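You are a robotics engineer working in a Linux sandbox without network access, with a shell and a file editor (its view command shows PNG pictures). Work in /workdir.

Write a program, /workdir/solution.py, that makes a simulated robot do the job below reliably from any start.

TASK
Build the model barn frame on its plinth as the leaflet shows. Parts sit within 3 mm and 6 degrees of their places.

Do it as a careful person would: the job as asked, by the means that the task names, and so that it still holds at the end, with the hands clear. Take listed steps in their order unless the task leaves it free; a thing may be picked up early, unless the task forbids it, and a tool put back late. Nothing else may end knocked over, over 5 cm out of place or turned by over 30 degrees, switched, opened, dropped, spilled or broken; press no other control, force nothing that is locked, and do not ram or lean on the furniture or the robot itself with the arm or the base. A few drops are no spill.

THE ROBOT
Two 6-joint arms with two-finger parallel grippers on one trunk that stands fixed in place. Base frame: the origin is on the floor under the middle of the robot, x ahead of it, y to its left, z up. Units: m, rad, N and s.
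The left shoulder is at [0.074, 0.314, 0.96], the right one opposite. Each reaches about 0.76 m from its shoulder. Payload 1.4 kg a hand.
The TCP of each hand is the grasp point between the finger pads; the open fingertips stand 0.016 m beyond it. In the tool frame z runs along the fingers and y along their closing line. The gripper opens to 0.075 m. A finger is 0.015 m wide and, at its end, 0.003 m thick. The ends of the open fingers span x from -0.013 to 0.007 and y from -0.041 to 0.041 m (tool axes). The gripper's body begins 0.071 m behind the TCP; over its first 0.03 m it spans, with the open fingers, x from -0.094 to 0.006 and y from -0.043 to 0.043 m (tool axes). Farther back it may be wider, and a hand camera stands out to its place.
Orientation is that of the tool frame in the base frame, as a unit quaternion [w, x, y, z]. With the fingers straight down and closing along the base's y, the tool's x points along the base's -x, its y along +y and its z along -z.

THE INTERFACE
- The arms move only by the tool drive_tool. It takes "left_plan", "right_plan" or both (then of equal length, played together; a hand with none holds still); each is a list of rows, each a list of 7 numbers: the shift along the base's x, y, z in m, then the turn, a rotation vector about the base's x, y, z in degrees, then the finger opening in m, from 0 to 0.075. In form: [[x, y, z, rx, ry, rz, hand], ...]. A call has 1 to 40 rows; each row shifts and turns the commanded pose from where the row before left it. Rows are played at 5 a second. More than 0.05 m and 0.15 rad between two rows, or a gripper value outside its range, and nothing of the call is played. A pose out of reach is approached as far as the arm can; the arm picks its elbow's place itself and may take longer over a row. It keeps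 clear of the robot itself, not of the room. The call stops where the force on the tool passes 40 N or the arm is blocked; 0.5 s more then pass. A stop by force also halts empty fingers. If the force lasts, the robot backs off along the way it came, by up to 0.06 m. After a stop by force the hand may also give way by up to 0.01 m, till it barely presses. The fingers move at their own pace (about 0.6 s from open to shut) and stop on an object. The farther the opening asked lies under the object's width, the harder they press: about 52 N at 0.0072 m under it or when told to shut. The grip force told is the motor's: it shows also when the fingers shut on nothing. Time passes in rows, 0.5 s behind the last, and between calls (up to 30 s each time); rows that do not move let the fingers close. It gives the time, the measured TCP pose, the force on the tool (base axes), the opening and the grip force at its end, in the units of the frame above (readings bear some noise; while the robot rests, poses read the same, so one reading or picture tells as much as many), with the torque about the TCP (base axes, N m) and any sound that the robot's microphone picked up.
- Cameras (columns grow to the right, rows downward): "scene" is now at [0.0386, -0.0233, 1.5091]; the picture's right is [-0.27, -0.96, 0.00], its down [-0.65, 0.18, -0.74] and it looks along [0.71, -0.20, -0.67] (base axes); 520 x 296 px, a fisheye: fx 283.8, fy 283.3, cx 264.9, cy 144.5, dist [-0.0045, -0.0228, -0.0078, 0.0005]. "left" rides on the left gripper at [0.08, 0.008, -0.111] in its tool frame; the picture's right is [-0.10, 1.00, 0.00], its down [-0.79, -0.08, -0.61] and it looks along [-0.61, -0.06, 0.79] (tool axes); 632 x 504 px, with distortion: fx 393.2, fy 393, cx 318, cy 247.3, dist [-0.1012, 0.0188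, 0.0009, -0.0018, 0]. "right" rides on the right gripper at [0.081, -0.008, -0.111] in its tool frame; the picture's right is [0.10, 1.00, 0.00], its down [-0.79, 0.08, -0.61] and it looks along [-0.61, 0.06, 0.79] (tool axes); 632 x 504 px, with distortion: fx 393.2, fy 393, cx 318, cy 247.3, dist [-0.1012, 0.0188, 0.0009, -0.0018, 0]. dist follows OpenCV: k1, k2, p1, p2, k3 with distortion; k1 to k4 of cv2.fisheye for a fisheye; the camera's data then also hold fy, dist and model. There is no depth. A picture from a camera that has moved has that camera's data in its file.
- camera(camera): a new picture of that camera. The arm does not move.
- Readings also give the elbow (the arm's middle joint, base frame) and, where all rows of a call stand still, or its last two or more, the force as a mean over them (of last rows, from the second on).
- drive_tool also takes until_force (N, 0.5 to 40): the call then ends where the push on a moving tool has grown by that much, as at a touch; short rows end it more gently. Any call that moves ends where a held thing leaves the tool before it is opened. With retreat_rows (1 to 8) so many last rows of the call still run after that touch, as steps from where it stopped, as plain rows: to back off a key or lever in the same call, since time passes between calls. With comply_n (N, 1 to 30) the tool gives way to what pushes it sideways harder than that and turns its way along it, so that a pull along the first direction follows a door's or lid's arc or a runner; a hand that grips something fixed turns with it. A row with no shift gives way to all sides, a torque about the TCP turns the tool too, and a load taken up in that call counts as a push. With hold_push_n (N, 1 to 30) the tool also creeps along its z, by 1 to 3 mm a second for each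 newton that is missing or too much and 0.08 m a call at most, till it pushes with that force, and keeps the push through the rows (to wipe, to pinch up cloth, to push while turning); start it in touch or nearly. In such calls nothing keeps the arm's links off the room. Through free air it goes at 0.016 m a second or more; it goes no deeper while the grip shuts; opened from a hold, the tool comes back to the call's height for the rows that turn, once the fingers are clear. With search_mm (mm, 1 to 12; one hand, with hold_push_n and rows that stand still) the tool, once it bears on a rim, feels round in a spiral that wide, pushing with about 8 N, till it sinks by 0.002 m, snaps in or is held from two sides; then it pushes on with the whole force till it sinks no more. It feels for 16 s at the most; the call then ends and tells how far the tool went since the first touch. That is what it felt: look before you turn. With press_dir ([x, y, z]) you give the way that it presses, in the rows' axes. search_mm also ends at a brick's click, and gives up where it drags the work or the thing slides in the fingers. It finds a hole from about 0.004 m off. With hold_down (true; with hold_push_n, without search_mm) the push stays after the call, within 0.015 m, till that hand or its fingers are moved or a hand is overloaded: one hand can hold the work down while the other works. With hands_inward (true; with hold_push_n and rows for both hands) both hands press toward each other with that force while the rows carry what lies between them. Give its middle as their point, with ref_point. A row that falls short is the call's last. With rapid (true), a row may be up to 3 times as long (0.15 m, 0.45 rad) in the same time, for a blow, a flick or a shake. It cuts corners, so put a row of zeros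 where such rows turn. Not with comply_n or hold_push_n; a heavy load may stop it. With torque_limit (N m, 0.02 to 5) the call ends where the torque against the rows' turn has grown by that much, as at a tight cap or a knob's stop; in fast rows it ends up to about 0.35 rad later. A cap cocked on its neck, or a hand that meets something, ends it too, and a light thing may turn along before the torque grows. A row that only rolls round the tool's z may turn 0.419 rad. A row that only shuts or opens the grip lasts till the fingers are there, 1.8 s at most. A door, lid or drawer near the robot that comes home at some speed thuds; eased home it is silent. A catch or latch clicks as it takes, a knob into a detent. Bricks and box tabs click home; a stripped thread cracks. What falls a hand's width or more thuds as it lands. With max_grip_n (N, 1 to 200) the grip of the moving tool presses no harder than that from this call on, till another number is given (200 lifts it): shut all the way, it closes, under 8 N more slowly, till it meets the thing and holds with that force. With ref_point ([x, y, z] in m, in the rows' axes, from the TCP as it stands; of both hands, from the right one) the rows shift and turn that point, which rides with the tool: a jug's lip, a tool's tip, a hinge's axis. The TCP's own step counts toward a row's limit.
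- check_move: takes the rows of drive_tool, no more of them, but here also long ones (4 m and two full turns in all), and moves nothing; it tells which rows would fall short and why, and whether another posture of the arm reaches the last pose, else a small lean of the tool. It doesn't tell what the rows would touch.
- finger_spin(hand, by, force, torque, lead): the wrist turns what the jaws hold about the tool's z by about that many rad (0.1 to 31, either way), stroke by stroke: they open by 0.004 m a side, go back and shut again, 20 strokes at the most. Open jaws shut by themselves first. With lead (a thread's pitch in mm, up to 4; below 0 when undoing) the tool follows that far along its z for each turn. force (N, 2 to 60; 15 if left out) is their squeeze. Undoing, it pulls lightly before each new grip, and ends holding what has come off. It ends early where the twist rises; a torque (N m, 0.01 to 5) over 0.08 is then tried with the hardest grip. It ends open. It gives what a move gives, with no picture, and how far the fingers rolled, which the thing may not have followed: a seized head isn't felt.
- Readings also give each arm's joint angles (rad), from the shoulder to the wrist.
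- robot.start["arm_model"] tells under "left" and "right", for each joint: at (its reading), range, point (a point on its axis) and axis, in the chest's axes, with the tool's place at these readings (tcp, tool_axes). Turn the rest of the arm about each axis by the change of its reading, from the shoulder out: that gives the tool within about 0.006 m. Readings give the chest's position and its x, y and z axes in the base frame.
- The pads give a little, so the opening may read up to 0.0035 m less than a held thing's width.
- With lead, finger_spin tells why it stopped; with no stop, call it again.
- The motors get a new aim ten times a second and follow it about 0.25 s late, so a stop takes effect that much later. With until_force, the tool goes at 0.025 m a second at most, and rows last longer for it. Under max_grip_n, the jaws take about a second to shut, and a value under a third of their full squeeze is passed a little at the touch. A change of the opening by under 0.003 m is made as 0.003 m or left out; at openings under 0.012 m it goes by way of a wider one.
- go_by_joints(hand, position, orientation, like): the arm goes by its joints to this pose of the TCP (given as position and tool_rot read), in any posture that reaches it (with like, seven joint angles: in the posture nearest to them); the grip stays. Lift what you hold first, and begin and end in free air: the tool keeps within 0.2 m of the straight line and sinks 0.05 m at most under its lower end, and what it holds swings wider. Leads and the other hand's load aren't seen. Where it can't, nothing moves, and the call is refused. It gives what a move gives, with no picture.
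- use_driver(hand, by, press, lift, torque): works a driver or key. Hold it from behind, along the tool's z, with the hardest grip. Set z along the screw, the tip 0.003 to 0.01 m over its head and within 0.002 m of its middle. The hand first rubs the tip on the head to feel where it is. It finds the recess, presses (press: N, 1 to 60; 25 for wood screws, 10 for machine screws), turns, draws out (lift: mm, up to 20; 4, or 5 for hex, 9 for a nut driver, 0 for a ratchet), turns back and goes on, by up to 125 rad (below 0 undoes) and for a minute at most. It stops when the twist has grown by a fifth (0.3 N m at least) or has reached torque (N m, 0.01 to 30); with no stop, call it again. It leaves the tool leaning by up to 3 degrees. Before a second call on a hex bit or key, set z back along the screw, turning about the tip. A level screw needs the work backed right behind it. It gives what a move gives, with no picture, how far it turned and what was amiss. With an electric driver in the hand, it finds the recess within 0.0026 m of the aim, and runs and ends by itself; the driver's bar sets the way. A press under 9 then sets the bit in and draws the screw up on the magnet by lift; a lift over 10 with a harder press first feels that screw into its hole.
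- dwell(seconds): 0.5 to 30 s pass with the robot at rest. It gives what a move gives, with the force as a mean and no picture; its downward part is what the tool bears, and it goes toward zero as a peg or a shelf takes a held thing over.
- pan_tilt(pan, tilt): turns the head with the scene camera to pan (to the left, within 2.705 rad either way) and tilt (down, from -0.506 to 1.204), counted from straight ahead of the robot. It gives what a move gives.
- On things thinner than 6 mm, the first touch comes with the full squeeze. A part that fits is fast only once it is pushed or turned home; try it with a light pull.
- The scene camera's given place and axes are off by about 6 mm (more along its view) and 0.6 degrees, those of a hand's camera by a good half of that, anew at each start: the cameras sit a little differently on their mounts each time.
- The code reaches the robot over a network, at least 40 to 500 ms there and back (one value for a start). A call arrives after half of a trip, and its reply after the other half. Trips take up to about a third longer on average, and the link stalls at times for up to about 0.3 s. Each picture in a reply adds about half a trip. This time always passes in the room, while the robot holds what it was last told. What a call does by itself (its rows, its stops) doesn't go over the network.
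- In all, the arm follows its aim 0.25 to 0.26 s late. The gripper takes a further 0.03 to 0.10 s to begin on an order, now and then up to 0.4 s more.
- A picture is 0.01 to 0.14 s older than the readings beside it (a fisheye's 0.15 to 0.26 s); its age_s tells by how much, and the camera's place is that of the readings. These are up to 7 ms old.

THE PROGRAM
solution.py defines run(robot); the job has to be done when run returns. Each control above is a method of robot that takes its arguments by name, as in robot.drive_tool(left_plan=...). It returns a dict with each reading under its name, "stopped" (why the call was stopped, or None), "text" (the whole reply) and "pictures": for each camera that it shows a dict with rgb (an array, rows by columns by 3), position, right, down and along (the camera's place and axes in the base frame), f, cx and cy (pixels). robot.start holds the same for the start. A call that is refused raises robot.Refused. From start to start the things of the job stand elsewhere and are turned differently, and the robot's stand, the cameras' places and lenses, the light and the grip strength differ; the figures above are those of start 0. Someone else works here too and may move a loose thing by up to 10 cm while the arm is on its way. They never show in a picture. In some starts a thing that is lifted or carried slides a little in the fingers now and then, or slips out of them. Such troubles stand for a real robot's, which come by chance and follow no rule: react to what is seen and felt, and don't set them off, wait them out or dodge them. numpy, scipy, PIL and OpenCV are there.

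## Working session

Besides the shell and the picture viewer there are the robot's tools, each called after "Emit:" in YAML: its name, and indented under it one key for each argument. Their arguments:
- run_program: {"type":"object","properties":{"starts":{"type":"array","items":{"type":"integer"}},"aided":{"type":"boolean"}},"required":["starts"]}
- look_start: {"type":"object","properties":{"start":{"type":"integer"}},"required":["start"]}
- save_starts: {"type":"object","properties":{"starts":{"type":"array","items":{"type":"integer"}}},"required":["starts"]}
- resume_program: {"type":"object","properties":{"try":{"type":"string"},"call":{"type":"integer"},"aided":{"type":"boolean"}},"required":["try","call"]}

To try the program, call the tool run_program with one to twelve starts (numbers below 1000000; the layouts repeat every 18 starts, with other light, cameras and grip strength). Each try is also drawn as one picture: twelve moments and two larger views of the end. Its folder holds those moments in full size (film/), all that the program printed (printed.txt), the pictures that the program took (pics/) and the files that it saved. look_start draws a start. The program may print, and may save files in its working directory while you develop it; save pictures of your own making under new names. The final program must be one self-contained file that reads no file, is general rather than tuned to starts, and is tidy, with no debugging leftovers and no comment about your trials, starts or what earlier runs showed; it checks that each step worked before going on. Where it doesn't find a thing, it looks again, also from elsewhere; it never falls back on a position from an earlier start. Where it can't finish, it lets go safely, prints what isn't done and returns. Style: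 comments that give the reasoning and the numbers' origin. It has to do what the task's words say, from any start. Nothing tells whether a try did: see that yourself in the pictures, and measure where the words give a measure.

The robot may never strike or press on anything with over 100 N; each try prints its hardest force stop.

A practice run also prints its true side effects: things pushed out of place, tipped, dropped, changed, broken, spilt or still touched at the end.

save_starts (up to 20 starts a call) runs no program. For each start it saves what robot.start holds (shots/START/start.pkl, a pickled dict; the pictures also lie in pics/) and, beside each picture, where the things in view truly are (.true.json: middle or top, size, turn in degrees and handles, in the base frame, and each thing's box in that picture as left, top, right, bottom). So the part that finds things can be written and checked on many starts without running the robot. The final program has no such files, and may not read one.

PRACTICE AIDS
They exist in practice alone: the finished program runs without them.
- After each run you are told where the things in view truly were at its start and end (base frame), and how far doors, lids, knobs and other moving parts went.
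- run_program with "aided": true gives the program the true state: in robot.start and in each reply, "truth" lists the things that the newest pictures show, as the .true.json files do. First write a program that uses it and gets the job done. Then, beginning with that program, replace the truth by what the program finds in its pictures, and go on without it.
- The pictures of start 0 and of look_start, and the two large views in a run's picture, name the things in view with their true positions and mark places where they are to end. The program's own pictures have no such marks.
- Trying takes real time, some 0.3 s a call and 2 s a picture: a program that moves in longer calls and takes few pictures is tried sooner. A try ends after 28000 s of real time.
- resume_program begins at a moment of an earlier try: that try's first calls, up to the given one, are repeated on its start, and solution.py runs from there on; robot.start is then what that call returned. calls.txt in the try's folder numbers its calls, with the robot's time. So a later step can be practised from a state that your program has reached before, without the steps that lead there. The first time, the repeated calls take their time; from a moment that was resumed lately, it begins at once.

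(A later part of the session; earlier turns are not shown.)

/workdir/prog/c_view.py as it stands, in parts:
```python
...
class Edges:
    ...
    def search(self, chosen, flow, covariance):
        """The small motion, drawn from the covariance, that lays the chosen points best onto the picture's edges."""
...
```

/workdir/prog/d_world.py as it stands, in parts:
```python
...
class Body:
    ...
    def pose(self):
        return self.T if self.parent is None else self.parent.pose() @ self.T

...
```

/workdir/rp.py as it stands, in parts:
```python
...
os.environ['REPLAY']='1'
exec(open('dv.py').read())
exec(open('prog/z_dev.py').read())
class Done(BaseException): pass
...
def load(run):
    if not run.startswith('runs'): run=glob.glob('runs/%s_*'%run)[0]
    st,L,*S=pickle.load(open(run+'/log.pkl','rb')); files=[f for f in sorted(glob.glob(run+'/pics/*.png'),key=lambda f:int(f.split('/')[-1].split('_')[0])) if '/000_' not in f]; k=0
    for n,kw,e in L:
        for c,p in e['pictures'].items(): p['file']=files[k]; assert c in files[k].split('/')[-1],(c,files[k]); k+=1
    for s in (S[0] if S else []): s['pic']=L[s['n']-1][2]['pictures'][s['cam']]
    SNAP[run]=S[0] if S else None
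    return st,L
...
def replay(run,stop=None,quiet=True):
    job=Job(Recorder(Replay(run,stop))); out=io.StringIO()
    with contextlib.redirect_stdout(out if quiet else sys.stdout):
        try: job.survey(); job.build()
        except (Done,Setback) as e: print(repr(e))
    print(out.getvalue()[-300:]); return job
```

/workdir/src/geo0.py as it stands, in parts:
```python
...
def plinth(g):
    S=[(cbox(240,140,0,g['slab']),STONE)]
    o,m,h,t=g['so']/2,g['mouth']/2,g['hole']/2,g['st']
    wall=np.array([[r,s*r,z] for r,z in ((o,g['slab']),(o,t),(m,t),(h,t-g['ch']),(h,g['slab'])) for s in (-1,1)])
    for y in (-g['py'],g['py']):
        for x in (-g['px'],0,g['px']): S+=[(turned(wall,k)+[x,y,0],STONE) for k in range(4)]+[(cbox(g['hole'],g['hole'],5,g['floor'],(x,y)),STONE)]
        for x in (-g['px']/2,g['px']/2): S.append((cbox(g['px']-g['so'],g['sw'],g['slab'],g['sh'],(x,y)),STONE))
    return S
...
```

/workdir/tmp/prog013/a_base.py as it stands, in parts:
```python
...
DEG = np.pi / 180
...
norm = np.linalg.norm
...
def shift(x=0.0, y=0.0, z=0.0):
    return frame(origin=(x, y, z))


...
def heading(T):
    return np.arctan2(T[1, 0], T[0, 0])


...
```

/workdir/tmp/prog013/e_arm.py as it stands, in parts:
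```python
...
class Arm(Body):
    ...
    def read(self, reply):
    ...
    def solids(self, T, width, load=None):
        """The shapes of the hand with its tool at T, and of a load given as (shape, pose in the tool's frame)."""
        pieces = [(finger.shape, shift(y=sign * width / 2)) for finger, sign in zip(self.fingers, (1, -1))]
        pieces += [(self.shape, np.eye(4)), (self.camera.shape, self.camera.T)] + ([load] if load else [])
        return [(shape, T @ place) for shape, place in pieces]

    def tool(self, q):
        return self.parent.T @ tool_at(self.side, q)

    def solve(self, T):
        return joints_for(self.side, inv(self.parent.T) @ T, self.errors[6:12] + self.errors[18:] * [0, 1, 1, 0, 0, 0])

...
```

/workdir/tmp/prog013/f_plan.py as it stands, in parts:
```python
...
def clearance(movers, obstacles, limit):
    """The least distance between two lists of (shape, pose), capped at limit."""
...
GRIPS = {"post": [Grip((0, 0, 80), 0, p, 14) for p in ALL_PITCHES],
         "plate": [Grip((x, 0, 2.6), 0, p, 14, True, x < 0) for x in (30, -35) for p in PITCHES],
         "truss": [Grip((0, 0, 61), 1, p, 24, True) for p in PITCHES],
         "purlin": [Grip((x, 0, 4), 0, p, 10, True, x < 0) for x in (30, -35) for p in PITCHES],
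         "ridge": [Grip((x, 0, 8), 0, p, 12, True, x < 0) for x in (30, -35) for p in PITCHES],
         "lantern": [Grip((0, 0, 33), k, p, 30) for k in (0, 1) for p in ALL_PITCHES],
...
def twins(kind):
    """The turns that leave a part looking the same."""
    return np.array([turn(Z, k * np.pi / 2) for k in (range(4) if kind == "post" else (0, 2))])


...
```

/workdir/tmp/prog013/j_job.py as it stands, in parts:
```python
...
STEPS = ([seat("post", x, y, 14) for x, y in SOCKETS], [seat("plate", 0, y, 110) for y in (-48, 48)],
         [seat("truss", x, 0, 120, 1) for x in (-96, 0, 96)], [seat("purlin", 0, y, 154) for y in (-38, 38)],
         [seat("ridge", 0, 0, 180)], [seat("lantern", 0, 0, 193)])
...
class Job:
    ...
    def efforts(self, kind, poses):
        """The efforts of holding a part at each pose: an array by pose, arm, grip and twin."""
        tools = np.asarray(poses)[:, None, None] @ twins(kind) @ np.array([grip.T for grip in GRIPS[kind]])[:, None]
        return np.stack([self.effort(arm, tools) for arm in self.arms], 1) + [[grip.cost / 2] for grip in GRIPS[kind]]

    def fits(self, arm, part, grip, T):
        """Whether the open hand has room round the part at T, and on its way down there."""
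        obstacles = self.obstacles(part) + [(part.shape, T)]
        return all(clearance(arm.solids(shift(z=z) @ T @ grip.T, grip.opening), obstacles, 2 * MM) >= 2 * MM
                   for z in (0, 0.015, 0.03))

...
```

View /workdir/tmp/a0.png

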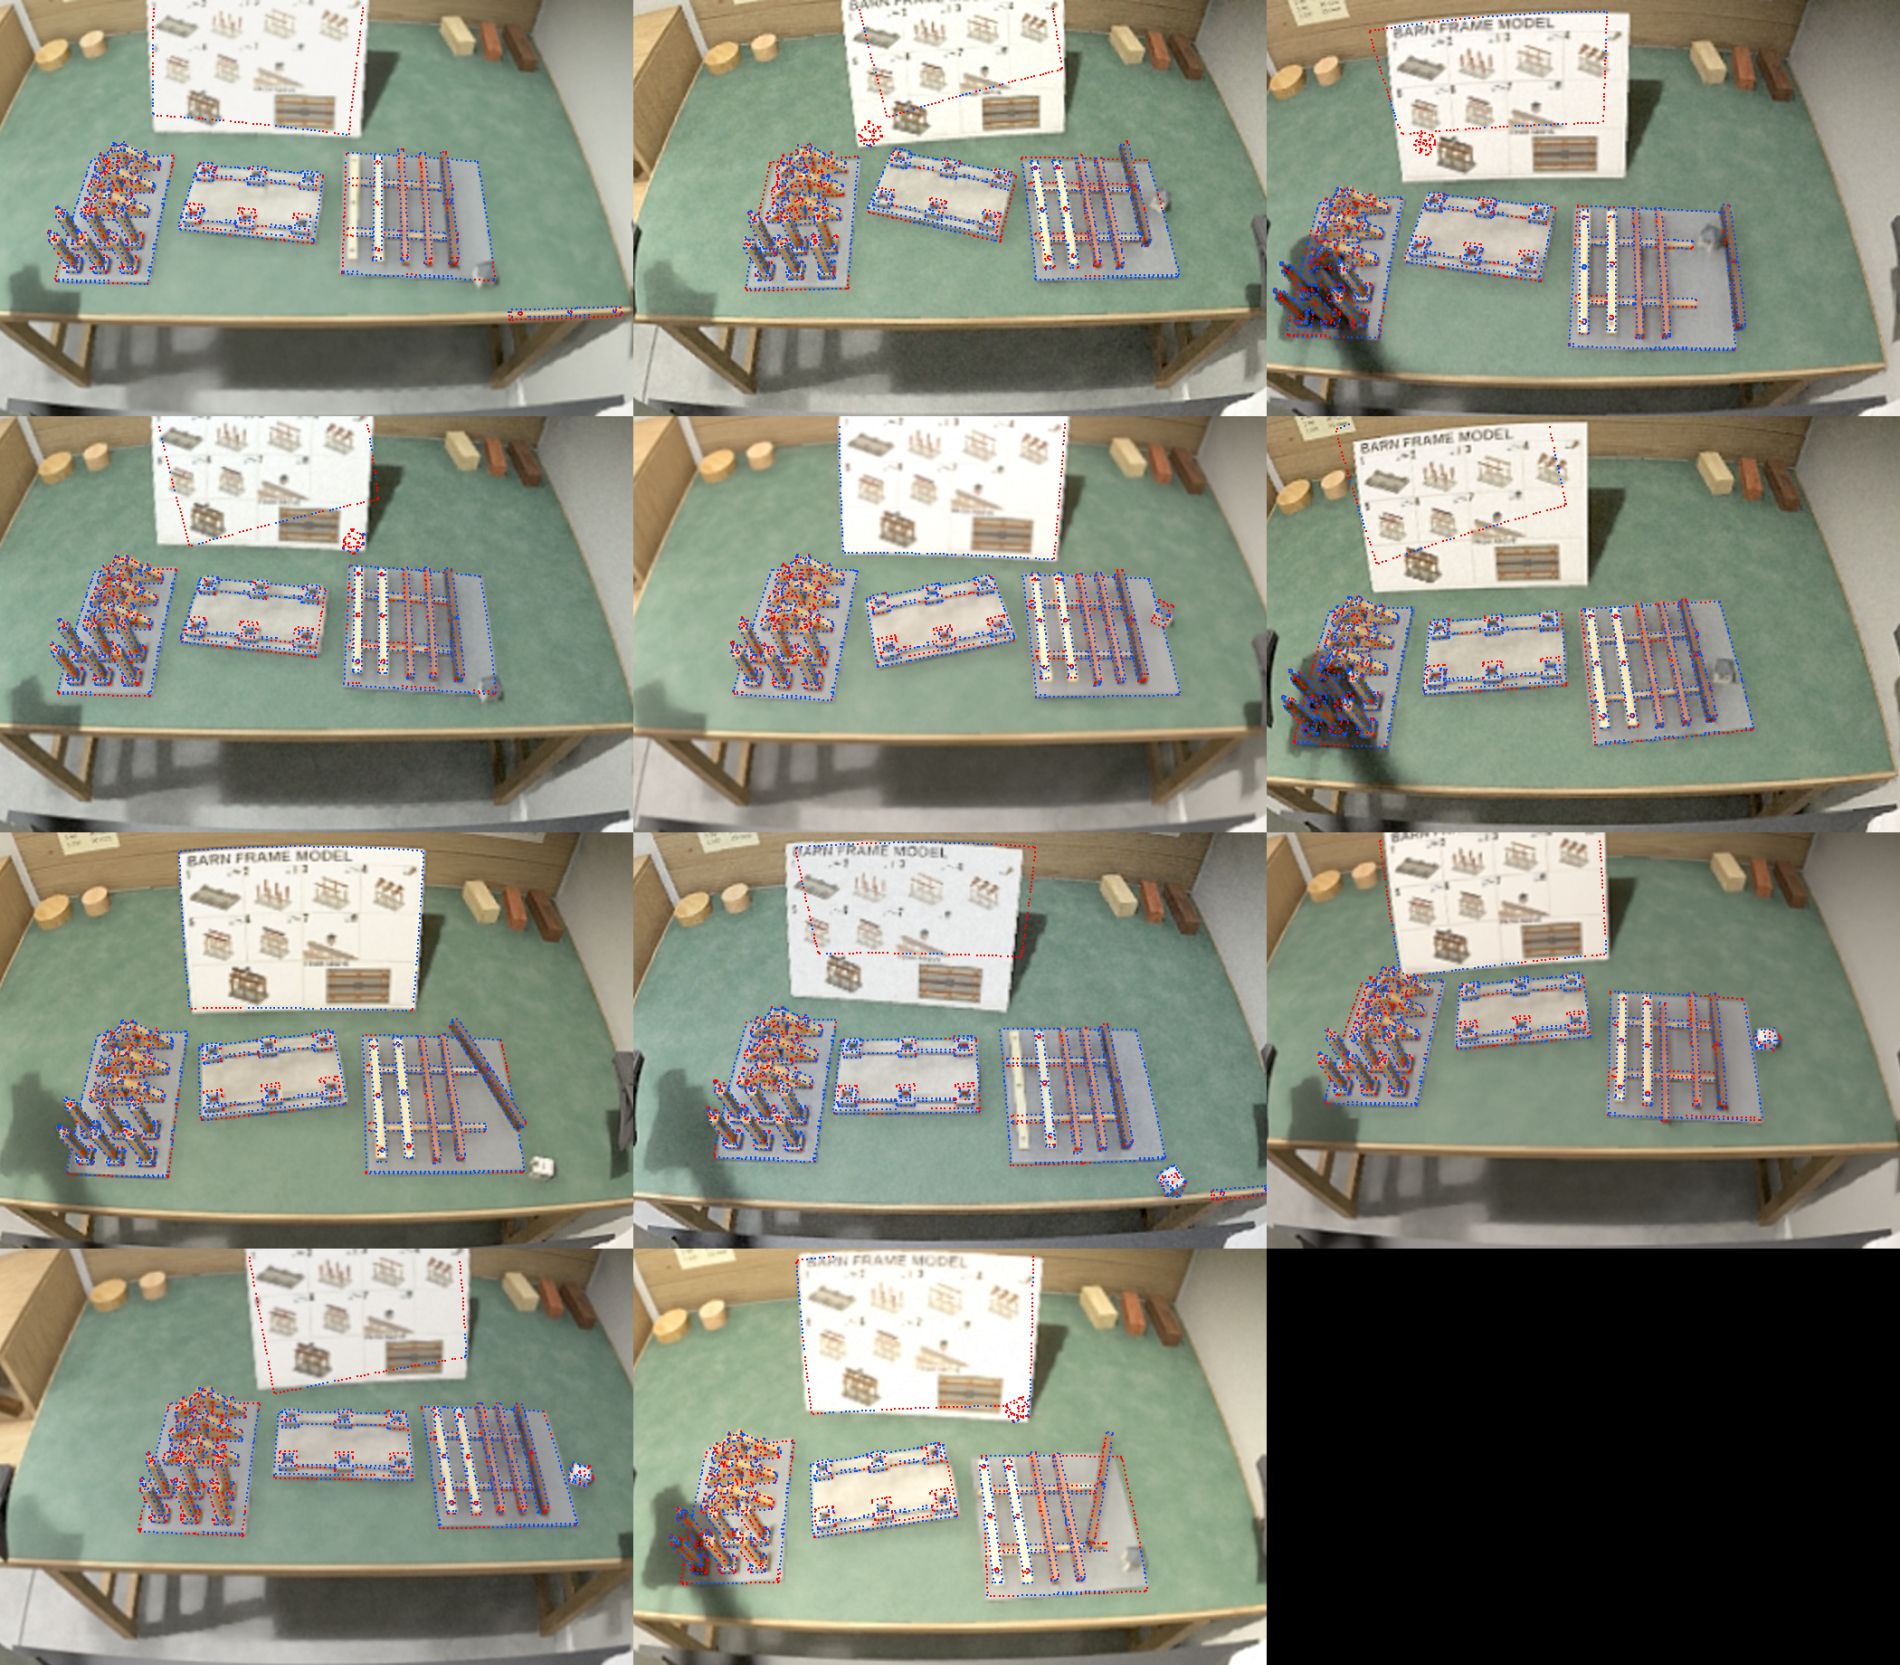

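```bash
cd /workdir; sed -e "s#exec(open('dv.py').read())#exec(open('dv.py').read().replace('/workdir/prog/','/workdir/tmp/prog013/'))#" -e "s#prog/z_dev.py#tmp/z_dev013.py#" rp.py > rp13.py; cat > v9.py <<'E'
exec(open('rp13.py').read())
if sys.argv[1]=='0':
    _r=route
    def route(arm,goal,obstacles,load):
        try: return _r(arm,goal,obstacles,load)
        except Setback:
            print('q',arm.q/DEG,'goal',goal/DEG,file=sys.stderr)
            for nm,q in (('start',arm.q),('goal',goal)):
                T=arm.tool(q); print(nm,T[:3,3]*1e3,[round(clearance(arm.solids(T,.014,load),[o],.05)*1e3) for o in obstacles],file=sys.stderr)
                for _ in range(6):
                    h,m=arm.solve(shift(z=.035)@arm.tool(q)); q=h if m>.05 else q-.07*np.eye(6)[1]; T=arm.tool(q)
                    print('  ',round(m,2),T[:3,3]*1e3,round(clearance(arm.solids(T,.014,load),obstacles,.05)*1e3),file=sys.stderr)
            raise
    job=replay('runs/013_start0')
else:
    job=replay('runs/013_start16'); part=[p for p in job.parts if p.kind=='ridge'][0]; goal=job.plinth.pose()@STEPS[4][0][1]
    print(part.pose()[:3,3],heading(part.pose())/DEG,goal[:3,3],heading(goal)/DEG)
    E=job.efforts('ridge',[part.pose(),goal]); print(E[0,1].T); print(E[1,1].T)
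    for k,T in enumerate((part.pose(),goal)): print([[int(job.fits(job.arms[1],part,g,T@tw)) for g in GRIPS['ridge']] for tw in twins('ridge')])
E
python3 v9.py 0 > tmp/o0 2>&1 & python3 v9.py 16 | tail -12; wait; cat tmp/o0; tail -12 runs/013_start3/printed.txt | cut -c1-150
```

```text
2 -0.1] slip[-0.   0.1  0.1][-0.1  0.1  0.1] purlin:112/0.71 low 
408 r put   d[ 0.5 -0.1 -0.5] err[0.9 1.1 1.4][ 0.5 -0.7 -0.2] slip[ 0.2 -0.1  0.3][ 0.6  0.1 -0.4] purlin:101/0.74 low 
411 r put   d[ 0.1 -0.1  0.5] SET[-1.3  0.5 -0.1][0.1 0.1 0.1] purlin:135/0.83 low 
Setback('no plan for ridge')

[ 0.4 -0.3  0.7] 177.8320058079725 [0.3 0.2 0.9] -97.75776556280583
[[inf inf inf inf inf inf inf inf inf inf inf inf inf inf inf inf inf inf inf inf]
 [inf inf inf 0.4 0.2 0.2 0.3 0.7 1.1 inf inf inf 1.1 0.8 0.6 0.7 0.9 1.2 1.7 inf]]
[[inf inf inf inf inf inf inf inf inf inf inf inf inf inf inf inf inf inf inf inf]
 [inf inf inf inf inf inf inf inf 1.4 1.7 inf inf inf inf inf inf inf 1.3 1.6 2.2]]
[[0, 0, 0, 0, 0, 0, 0, 0, 0, 0, 0, 0, 0, 0, 0, 0, 0, 0, 0, 0], [0, 0, 0, 0, 0, 0, 0, 0, 0, 0, 0, 0, 0, 0, 0, 0, 0, 0, 0, 0]]
[[1, 1, 1, 1, 1, 1, 1, 1, 1, 0, 0, 1, 1, 1, 1, 1, 1, 1, 1, 1], [1, 1, 1, 1, 1, 1, 1, 1, 1, 0, 0, 1, 1, 1, 1, 1, 1, 1, 1, 1]]
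q [25.8 41.2 91.  21.4 14.2 26. ] goal [ 37.9  64.5  30.2  66.1 -23.6 -48.2]
start [ 504.4 -113.1  807.4] [50, 50, 50, 28, 50, 50, 50, 50, 50, 50, 50, 50, 50, 28, 24, 50, 50, 50, 50, 50, 50, 50]
   1.04 [ 504.4 -113.1  842.4] 40
   0.93 [ 504.4 -113.1  877.4] 50
   0.8 [ 504.4 -113.1  912.4] 50
   0.67 [ 504.4 -113.1  947.4] 50
   0.51 [ 504.4 -113.1  982.4] 50
   0.3 [ 504.4 -113.1 1017.4] 50
goal [474.2  66.6 878.4] [50, 50, 50, 50, -5, -5, 50, -5, 50, 50, 50, 50, 50, 50, 50, 50, 50, 50, 50, 50, 50, 50]
   -0.07 [477.6  69.4 916.3] 26
   -0.1 [479.   70.5 954.4] 50
   -0.13 [478.2  70.  992.5] 50
   -0.15 [ 475.4   67.9 1030.5] 50
   -0.18 [ 470.5   64.1 1068.1] 50
   -0.2 [ 463.5   58.7 1105.2] 50
.3  0.7  0.3] err[ 0.6  0.9 14.4][-0.  -0.3 -0.1] plate:207/0.89 low plin:45/0.32
176 r reach d[-0.3 -0.5 -0.6] err[ 0.8 -0.2  0.3][ 0.2 -0.1 -0. ] plate:215/0.86 low 
179 r pick  d[-0.4  0.5 -0.6] slip[-0.8 -0.1 -0.2][ 0.5 -0.1  0.2] plate:160/0.78 low plin:61/0.42
Setback('there is no free path')

 37 l reach d[-2.7 -1.7 13.2] err[ -4.9  -1.4 100. ][ 3.6 -4.6 -2.5] post:65/0.57 low 
 40 l reach d[-0.9 -0.3 -0.8] err[-1.3 -0.  44.1][0.1 0.2 0.4] post:130/0.76 low 
 42 l reach d[ 0.1 -0.1  0.7] err[-0.9 -0.8  0.5][-0.2  0.2 -0.1] post:137/0.74 low 
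 45 l pick  d[-0.1  0.6 -0.3] slip[-0.2  0.7  0.1][-0.3 -0.1  0.3] post:142/0.70 low 
 48 l put   d[-1.3  0.4 -4.6] err[-4.   0.3 45.6][ 0.4  0.4 -0.6] slip[ 0.  -0.1 -0. ][0.1 0.1 0. ] post:135/0.81 low 
 51 l put   d[-0.9 -2.2  0.2] err[ 0.4 -0.9 20.5][-0.2  0.1 -0.2] slip[ 0.  -0.1  0. ][ 0.  0. -0.] post:135/0.81 low 
 54 l put   d[ 0.1  0.7 -0.8] err[-0.6  0.8 19.5][ 0.2 -0.1 -0.1] slip[-0. -0.  0.][ 0.  0. -0.] post:135/0.78 low 
 57 l put   d[-0.6 -0.8  0.1] err[ 0.4 -0.2 21. ][-0.3 -0.1  0.2] slip[-0. -0.  0.][ 0.  0. -0.] post:134/0.79 low 
 59 l put   d[0.6 0.6 0.7] err[ 0.8 -1.  12. ][ 0.   0.4 -0.6] slip[ 0.9  0.1 -0.8][-0.   0.8  0. ] post:126/0.86 low 
FAIL Refused('row 1 steps farther than a row can; nothing moved') ['run', 'build', 'put', 'line', 'move', 'send', 'call', 'call', '_answer']
cpu 6.758292608 calls 59 pics 16
END
```

```bash
cd /workdir; cat > v10.py <<'E'
import glob,re,numpy as np
from collections import defaultdict
R=defaultdict(list)
for f in sorted(glob.glob('runs/013_*/printed.txt')):
    cur=None
    for l in open(f):
        if l.startswith('plan'): cur=dict(run=f.split('/')[1][4:],plan=l.strip()[5:],rows=[]); R[l.split()[1]].append(cur)
        m=re.search(r' put .*(err|SET)\[([^\]]*)\]\[([^\]]*)\]',l)
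        if m and cur: cur['rows'].append((m[1],np.array(m[2].split(),float),np.array(m[3].split(),float)))
for k,v in R.items():
    print(k,len(v),'looks',np.mean([len(c['rows']) for c in v]))
    for c in v:
        z=[r[1][2] for r in c['rows'] if r[0]=='err']; hov={'post':22,'plate':25}.get(k,15)
        low=[r for r in c['rows'] if r[0]=='err' and r[1][2]<hov-5.5]
        S=[r for r in c['rows'] if r[0]=='SET']
        if len(low)>1 or (S and np.abs(S[0][1]).max()>1.2): print('  ',c['run'],c['plan'],[list(map(float,r[1])) for r in low],S and S[0][1])
E
python3 v10.py
```

```text
post 67 looks 5.373134328358209
   start10 post left 12.5 pitch 40.0 heading -1.0 [[-3.4, 3.0, 15.2], [1.9, -1.6, 12.8], [0.3, -0.3, 0.0]] [0.2 0.2 0.1]
   start10 post left 10.9 pitch 20.0 heading -91.0 [[-1.4, 2.7, 16.0], [0.2, -0.1, 0.0]] [0.1 0.1 0.1]
   start19 post left 10.4 pitch 0.0 heading -99.0 [[0.3, 1.6, 0.7]] [-1.4  0.3  0.3]
   start21 post left 11.2 pitch 20.0 heading 0.0 [[-0.6, -0.1, 2.0], [-1.0, 0.3, -0.3]] [-0.2 -0.8  0.2]
   start9 post left 10.3 pitch 0.0 heading -90.0 [[0.2, 1.3, 0.4]] [-1.3  0.3  0.3]
   start9 post left 10.3 pitch 0.0 heading -90.0 [[0.1, 1.7, 0.8]] [-1.5  0.2  0.3]
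plate 21 looks 5.285714285714286
   start18 plate right 11.7 pitch 30.0 heading 90.0 [[2.1, 1.9, 0.3]] [-1.9 -0.3 -0.1]
truss 30 looks 5.366666666666666
   start17 truss left 11.1 pitch 20.0 heading 27.0 [[1.4, 2.0, 0.7]] [ 1.3  0.3 -0.4]
   start21 truss left 12.9 pitch 40.0 heading -90.0 [[0.4, -2.1, -0.3]] [ 1.3  0.6 -0.2]
purlin 19 looks 6.105263157894737
   start16 purlin right 11.8 pitch 30.0 heading 82.0 [[0.3, -0.6, 2.7], [0.9, 1.1, 1.4]] [-1.3  0.5 -0.1]
   start17 purlin right 13.4 pitch 40.0 heading 27.0 [[1.3, 1.1, -0.6]] [ 1.6  0.4 -0.4]
   start18 purlin right 12.2 pitch 20.0 heading 90.0 [[0.8, 1.2, 2.0], [0.5, 2.0, 1.1]] [-1.9  0.1 -0.3]
   start21 purlin right 11.6 pitch 30.0 heading 90.0 [[0.3, 0.5, 2.7], [0.6, 0.8, -0.4]] [-0.8  1.6 -0.1]
ridge 8 looks 5.625
   start14 ridge right 11.4 pitch 30.0 heading 90.0 [[0.0, -0.3, 1.6], [0.2, 0.0, -0.1]] [ 0.1  0.1 -0.2]
   start17 ridge right 13.4 pitch 40.0 heading 27.0 [[0.8, 1.8, 0.5]] [1.7 0.4 0.3]
   start18 ridge right 13.4 pitch 40.0 heading 90.0 [[0.7, 1.7, 1.4]] [-1.7  0.1 -0.1]
lantern 8 looks 5.125
   start17 lantern right 13.6 pitch 50.0 heading 27.0 [[1.4, 0.6, 0.2]] [ 1.7 -0.   0. ]
   start18 lantern right 13.7 pitch 50.0 heading 90.0 [[0.4, 1.6, 0.3]] [-1.4  0.   0.1]
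```

```bash
cd /workdir; cat > tr.py <<'E'
# true errors on the plinth from the last truth of aided runs
import sys,glob,pickle,numpy as np
np.set_printoptions(suppress=True,precision=1,linewidth=200)
NOM={'barn post':[(x,y,71.5) for x in(-96,0,96) for y in(-48,48)],'wall plate':[(0,-48,115),(0,48,115)],'roof truss':[(x,0,154.5) for x in(-96,0,96)],'roof purlin':[(0,-38,162),(0,38,162)],'ridge beam':[(0,0,191)],'roof lantern':[(0,0,217.5)]}
for r in sys.argv[1:]:
    L=pickle.load(open(r+'/log.pkl','rb'))[1]; T=[e['truth'] for _,_,e in L if e.get('truth') and any(t['name']=='barn plinth' for t in e['truth'])][-1]
    p=[t for t in T if t['name']=='barn plinth'][0]; a=np.radians(p['yaw']); R=np.array([[np.cos(a),np.sin(a),0],[-np.sin(a),np.cos(a),0],[0,0,1]]); print(r)
    for n,N in NOM.items():
        o=[]
        for t in T:
            if t['name']==n:
                c=R@(np.array(t['centre'])-[*p['centre'][:2],.74])*1e3; d=c-N; o.append(str(d[np.linalg.norm(d,axis=1).argmin()])+'t%d'%t['tilt'])
        print('  ',n,*o)
E
python3 tr.py runs/013_start{9,17,18}
```

```text
runs/013_start9
   barn post [ 0.   1.  -0.5]t0 [ 0.   1.  -0.5]t0 [ 0.  -0.  -0.5]t0 [ 0.  -0.  -0.5]t0 [-0.  -0.  -0.5]t0 [ 0.  -0.  -0.5]t0
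   wall plate [ 1.  1. -0.]t0 [ 1.  1. -0.]t0
   roof truss [ 0.   1.  -0.5]t0 [ 0.   1.  -0.5]t0 [ 0.   0.  -0.5]t0
   roof purlin [-0. -0.  0.]t0 [2. 1. 0.]t0
   ridge beam [1. 1. 0.]t0
   roof lantern [ 2.  -0.  -0.5]t0
runs/013_start17
   barn post [-0.4  0.9 -0.5]t0 [ 0.1 -0.3 -0.5]t0 [ 0.7 -0.1 -0.5]t0 [-0.2 -1.2 -0.5]t0 [-0.5 -0.6 -0.5]t0 [ 0.4 -0.9 -0.5]t0
   wall plate [-0.1  0.3 -0. ]t0 [ 0.1 -0.3 -0. ]t0
   roof truss [ 0.6  0.2 -0.5]t0 [ 0.   0.  -0.5]t0 [-0.2 -1.5 -0.5]t0
   roof purlin [ 0.6 -0.5  0. ]t0 [ 1.2 -0.4  0. ]t0
   ridge beam [ 1.8 -0.9  0. ]t0
   roof lantern [ 0.9 -0.5 -0.5]t0
runs/013_start18
   barn post [ 1.   1.  -0.5]t0 [ 0.  -0.  -0.5]t0 [ 0.   1.  -0.5]t0 [ 0.   0.  -0.5]t0 [ 1.   0.  -0.5]t0 [ 0.  -0.  -0.5]t0
   wall plate [ 1.  0. -0.]t0 [ 0.  1. -0.]t0
   roof truss [ 0.   1.  -0.5]t0 [ 1.   1.  -0.5]t0 [-1.   0.  -0.5]t0
   roof purlin [-2.  1.  0.]t0 [0. 1. 0.]t0
   ridge beam [-1.  0.  0.]t0
   roof lantern [-1.   1.  -0.5]t0
```

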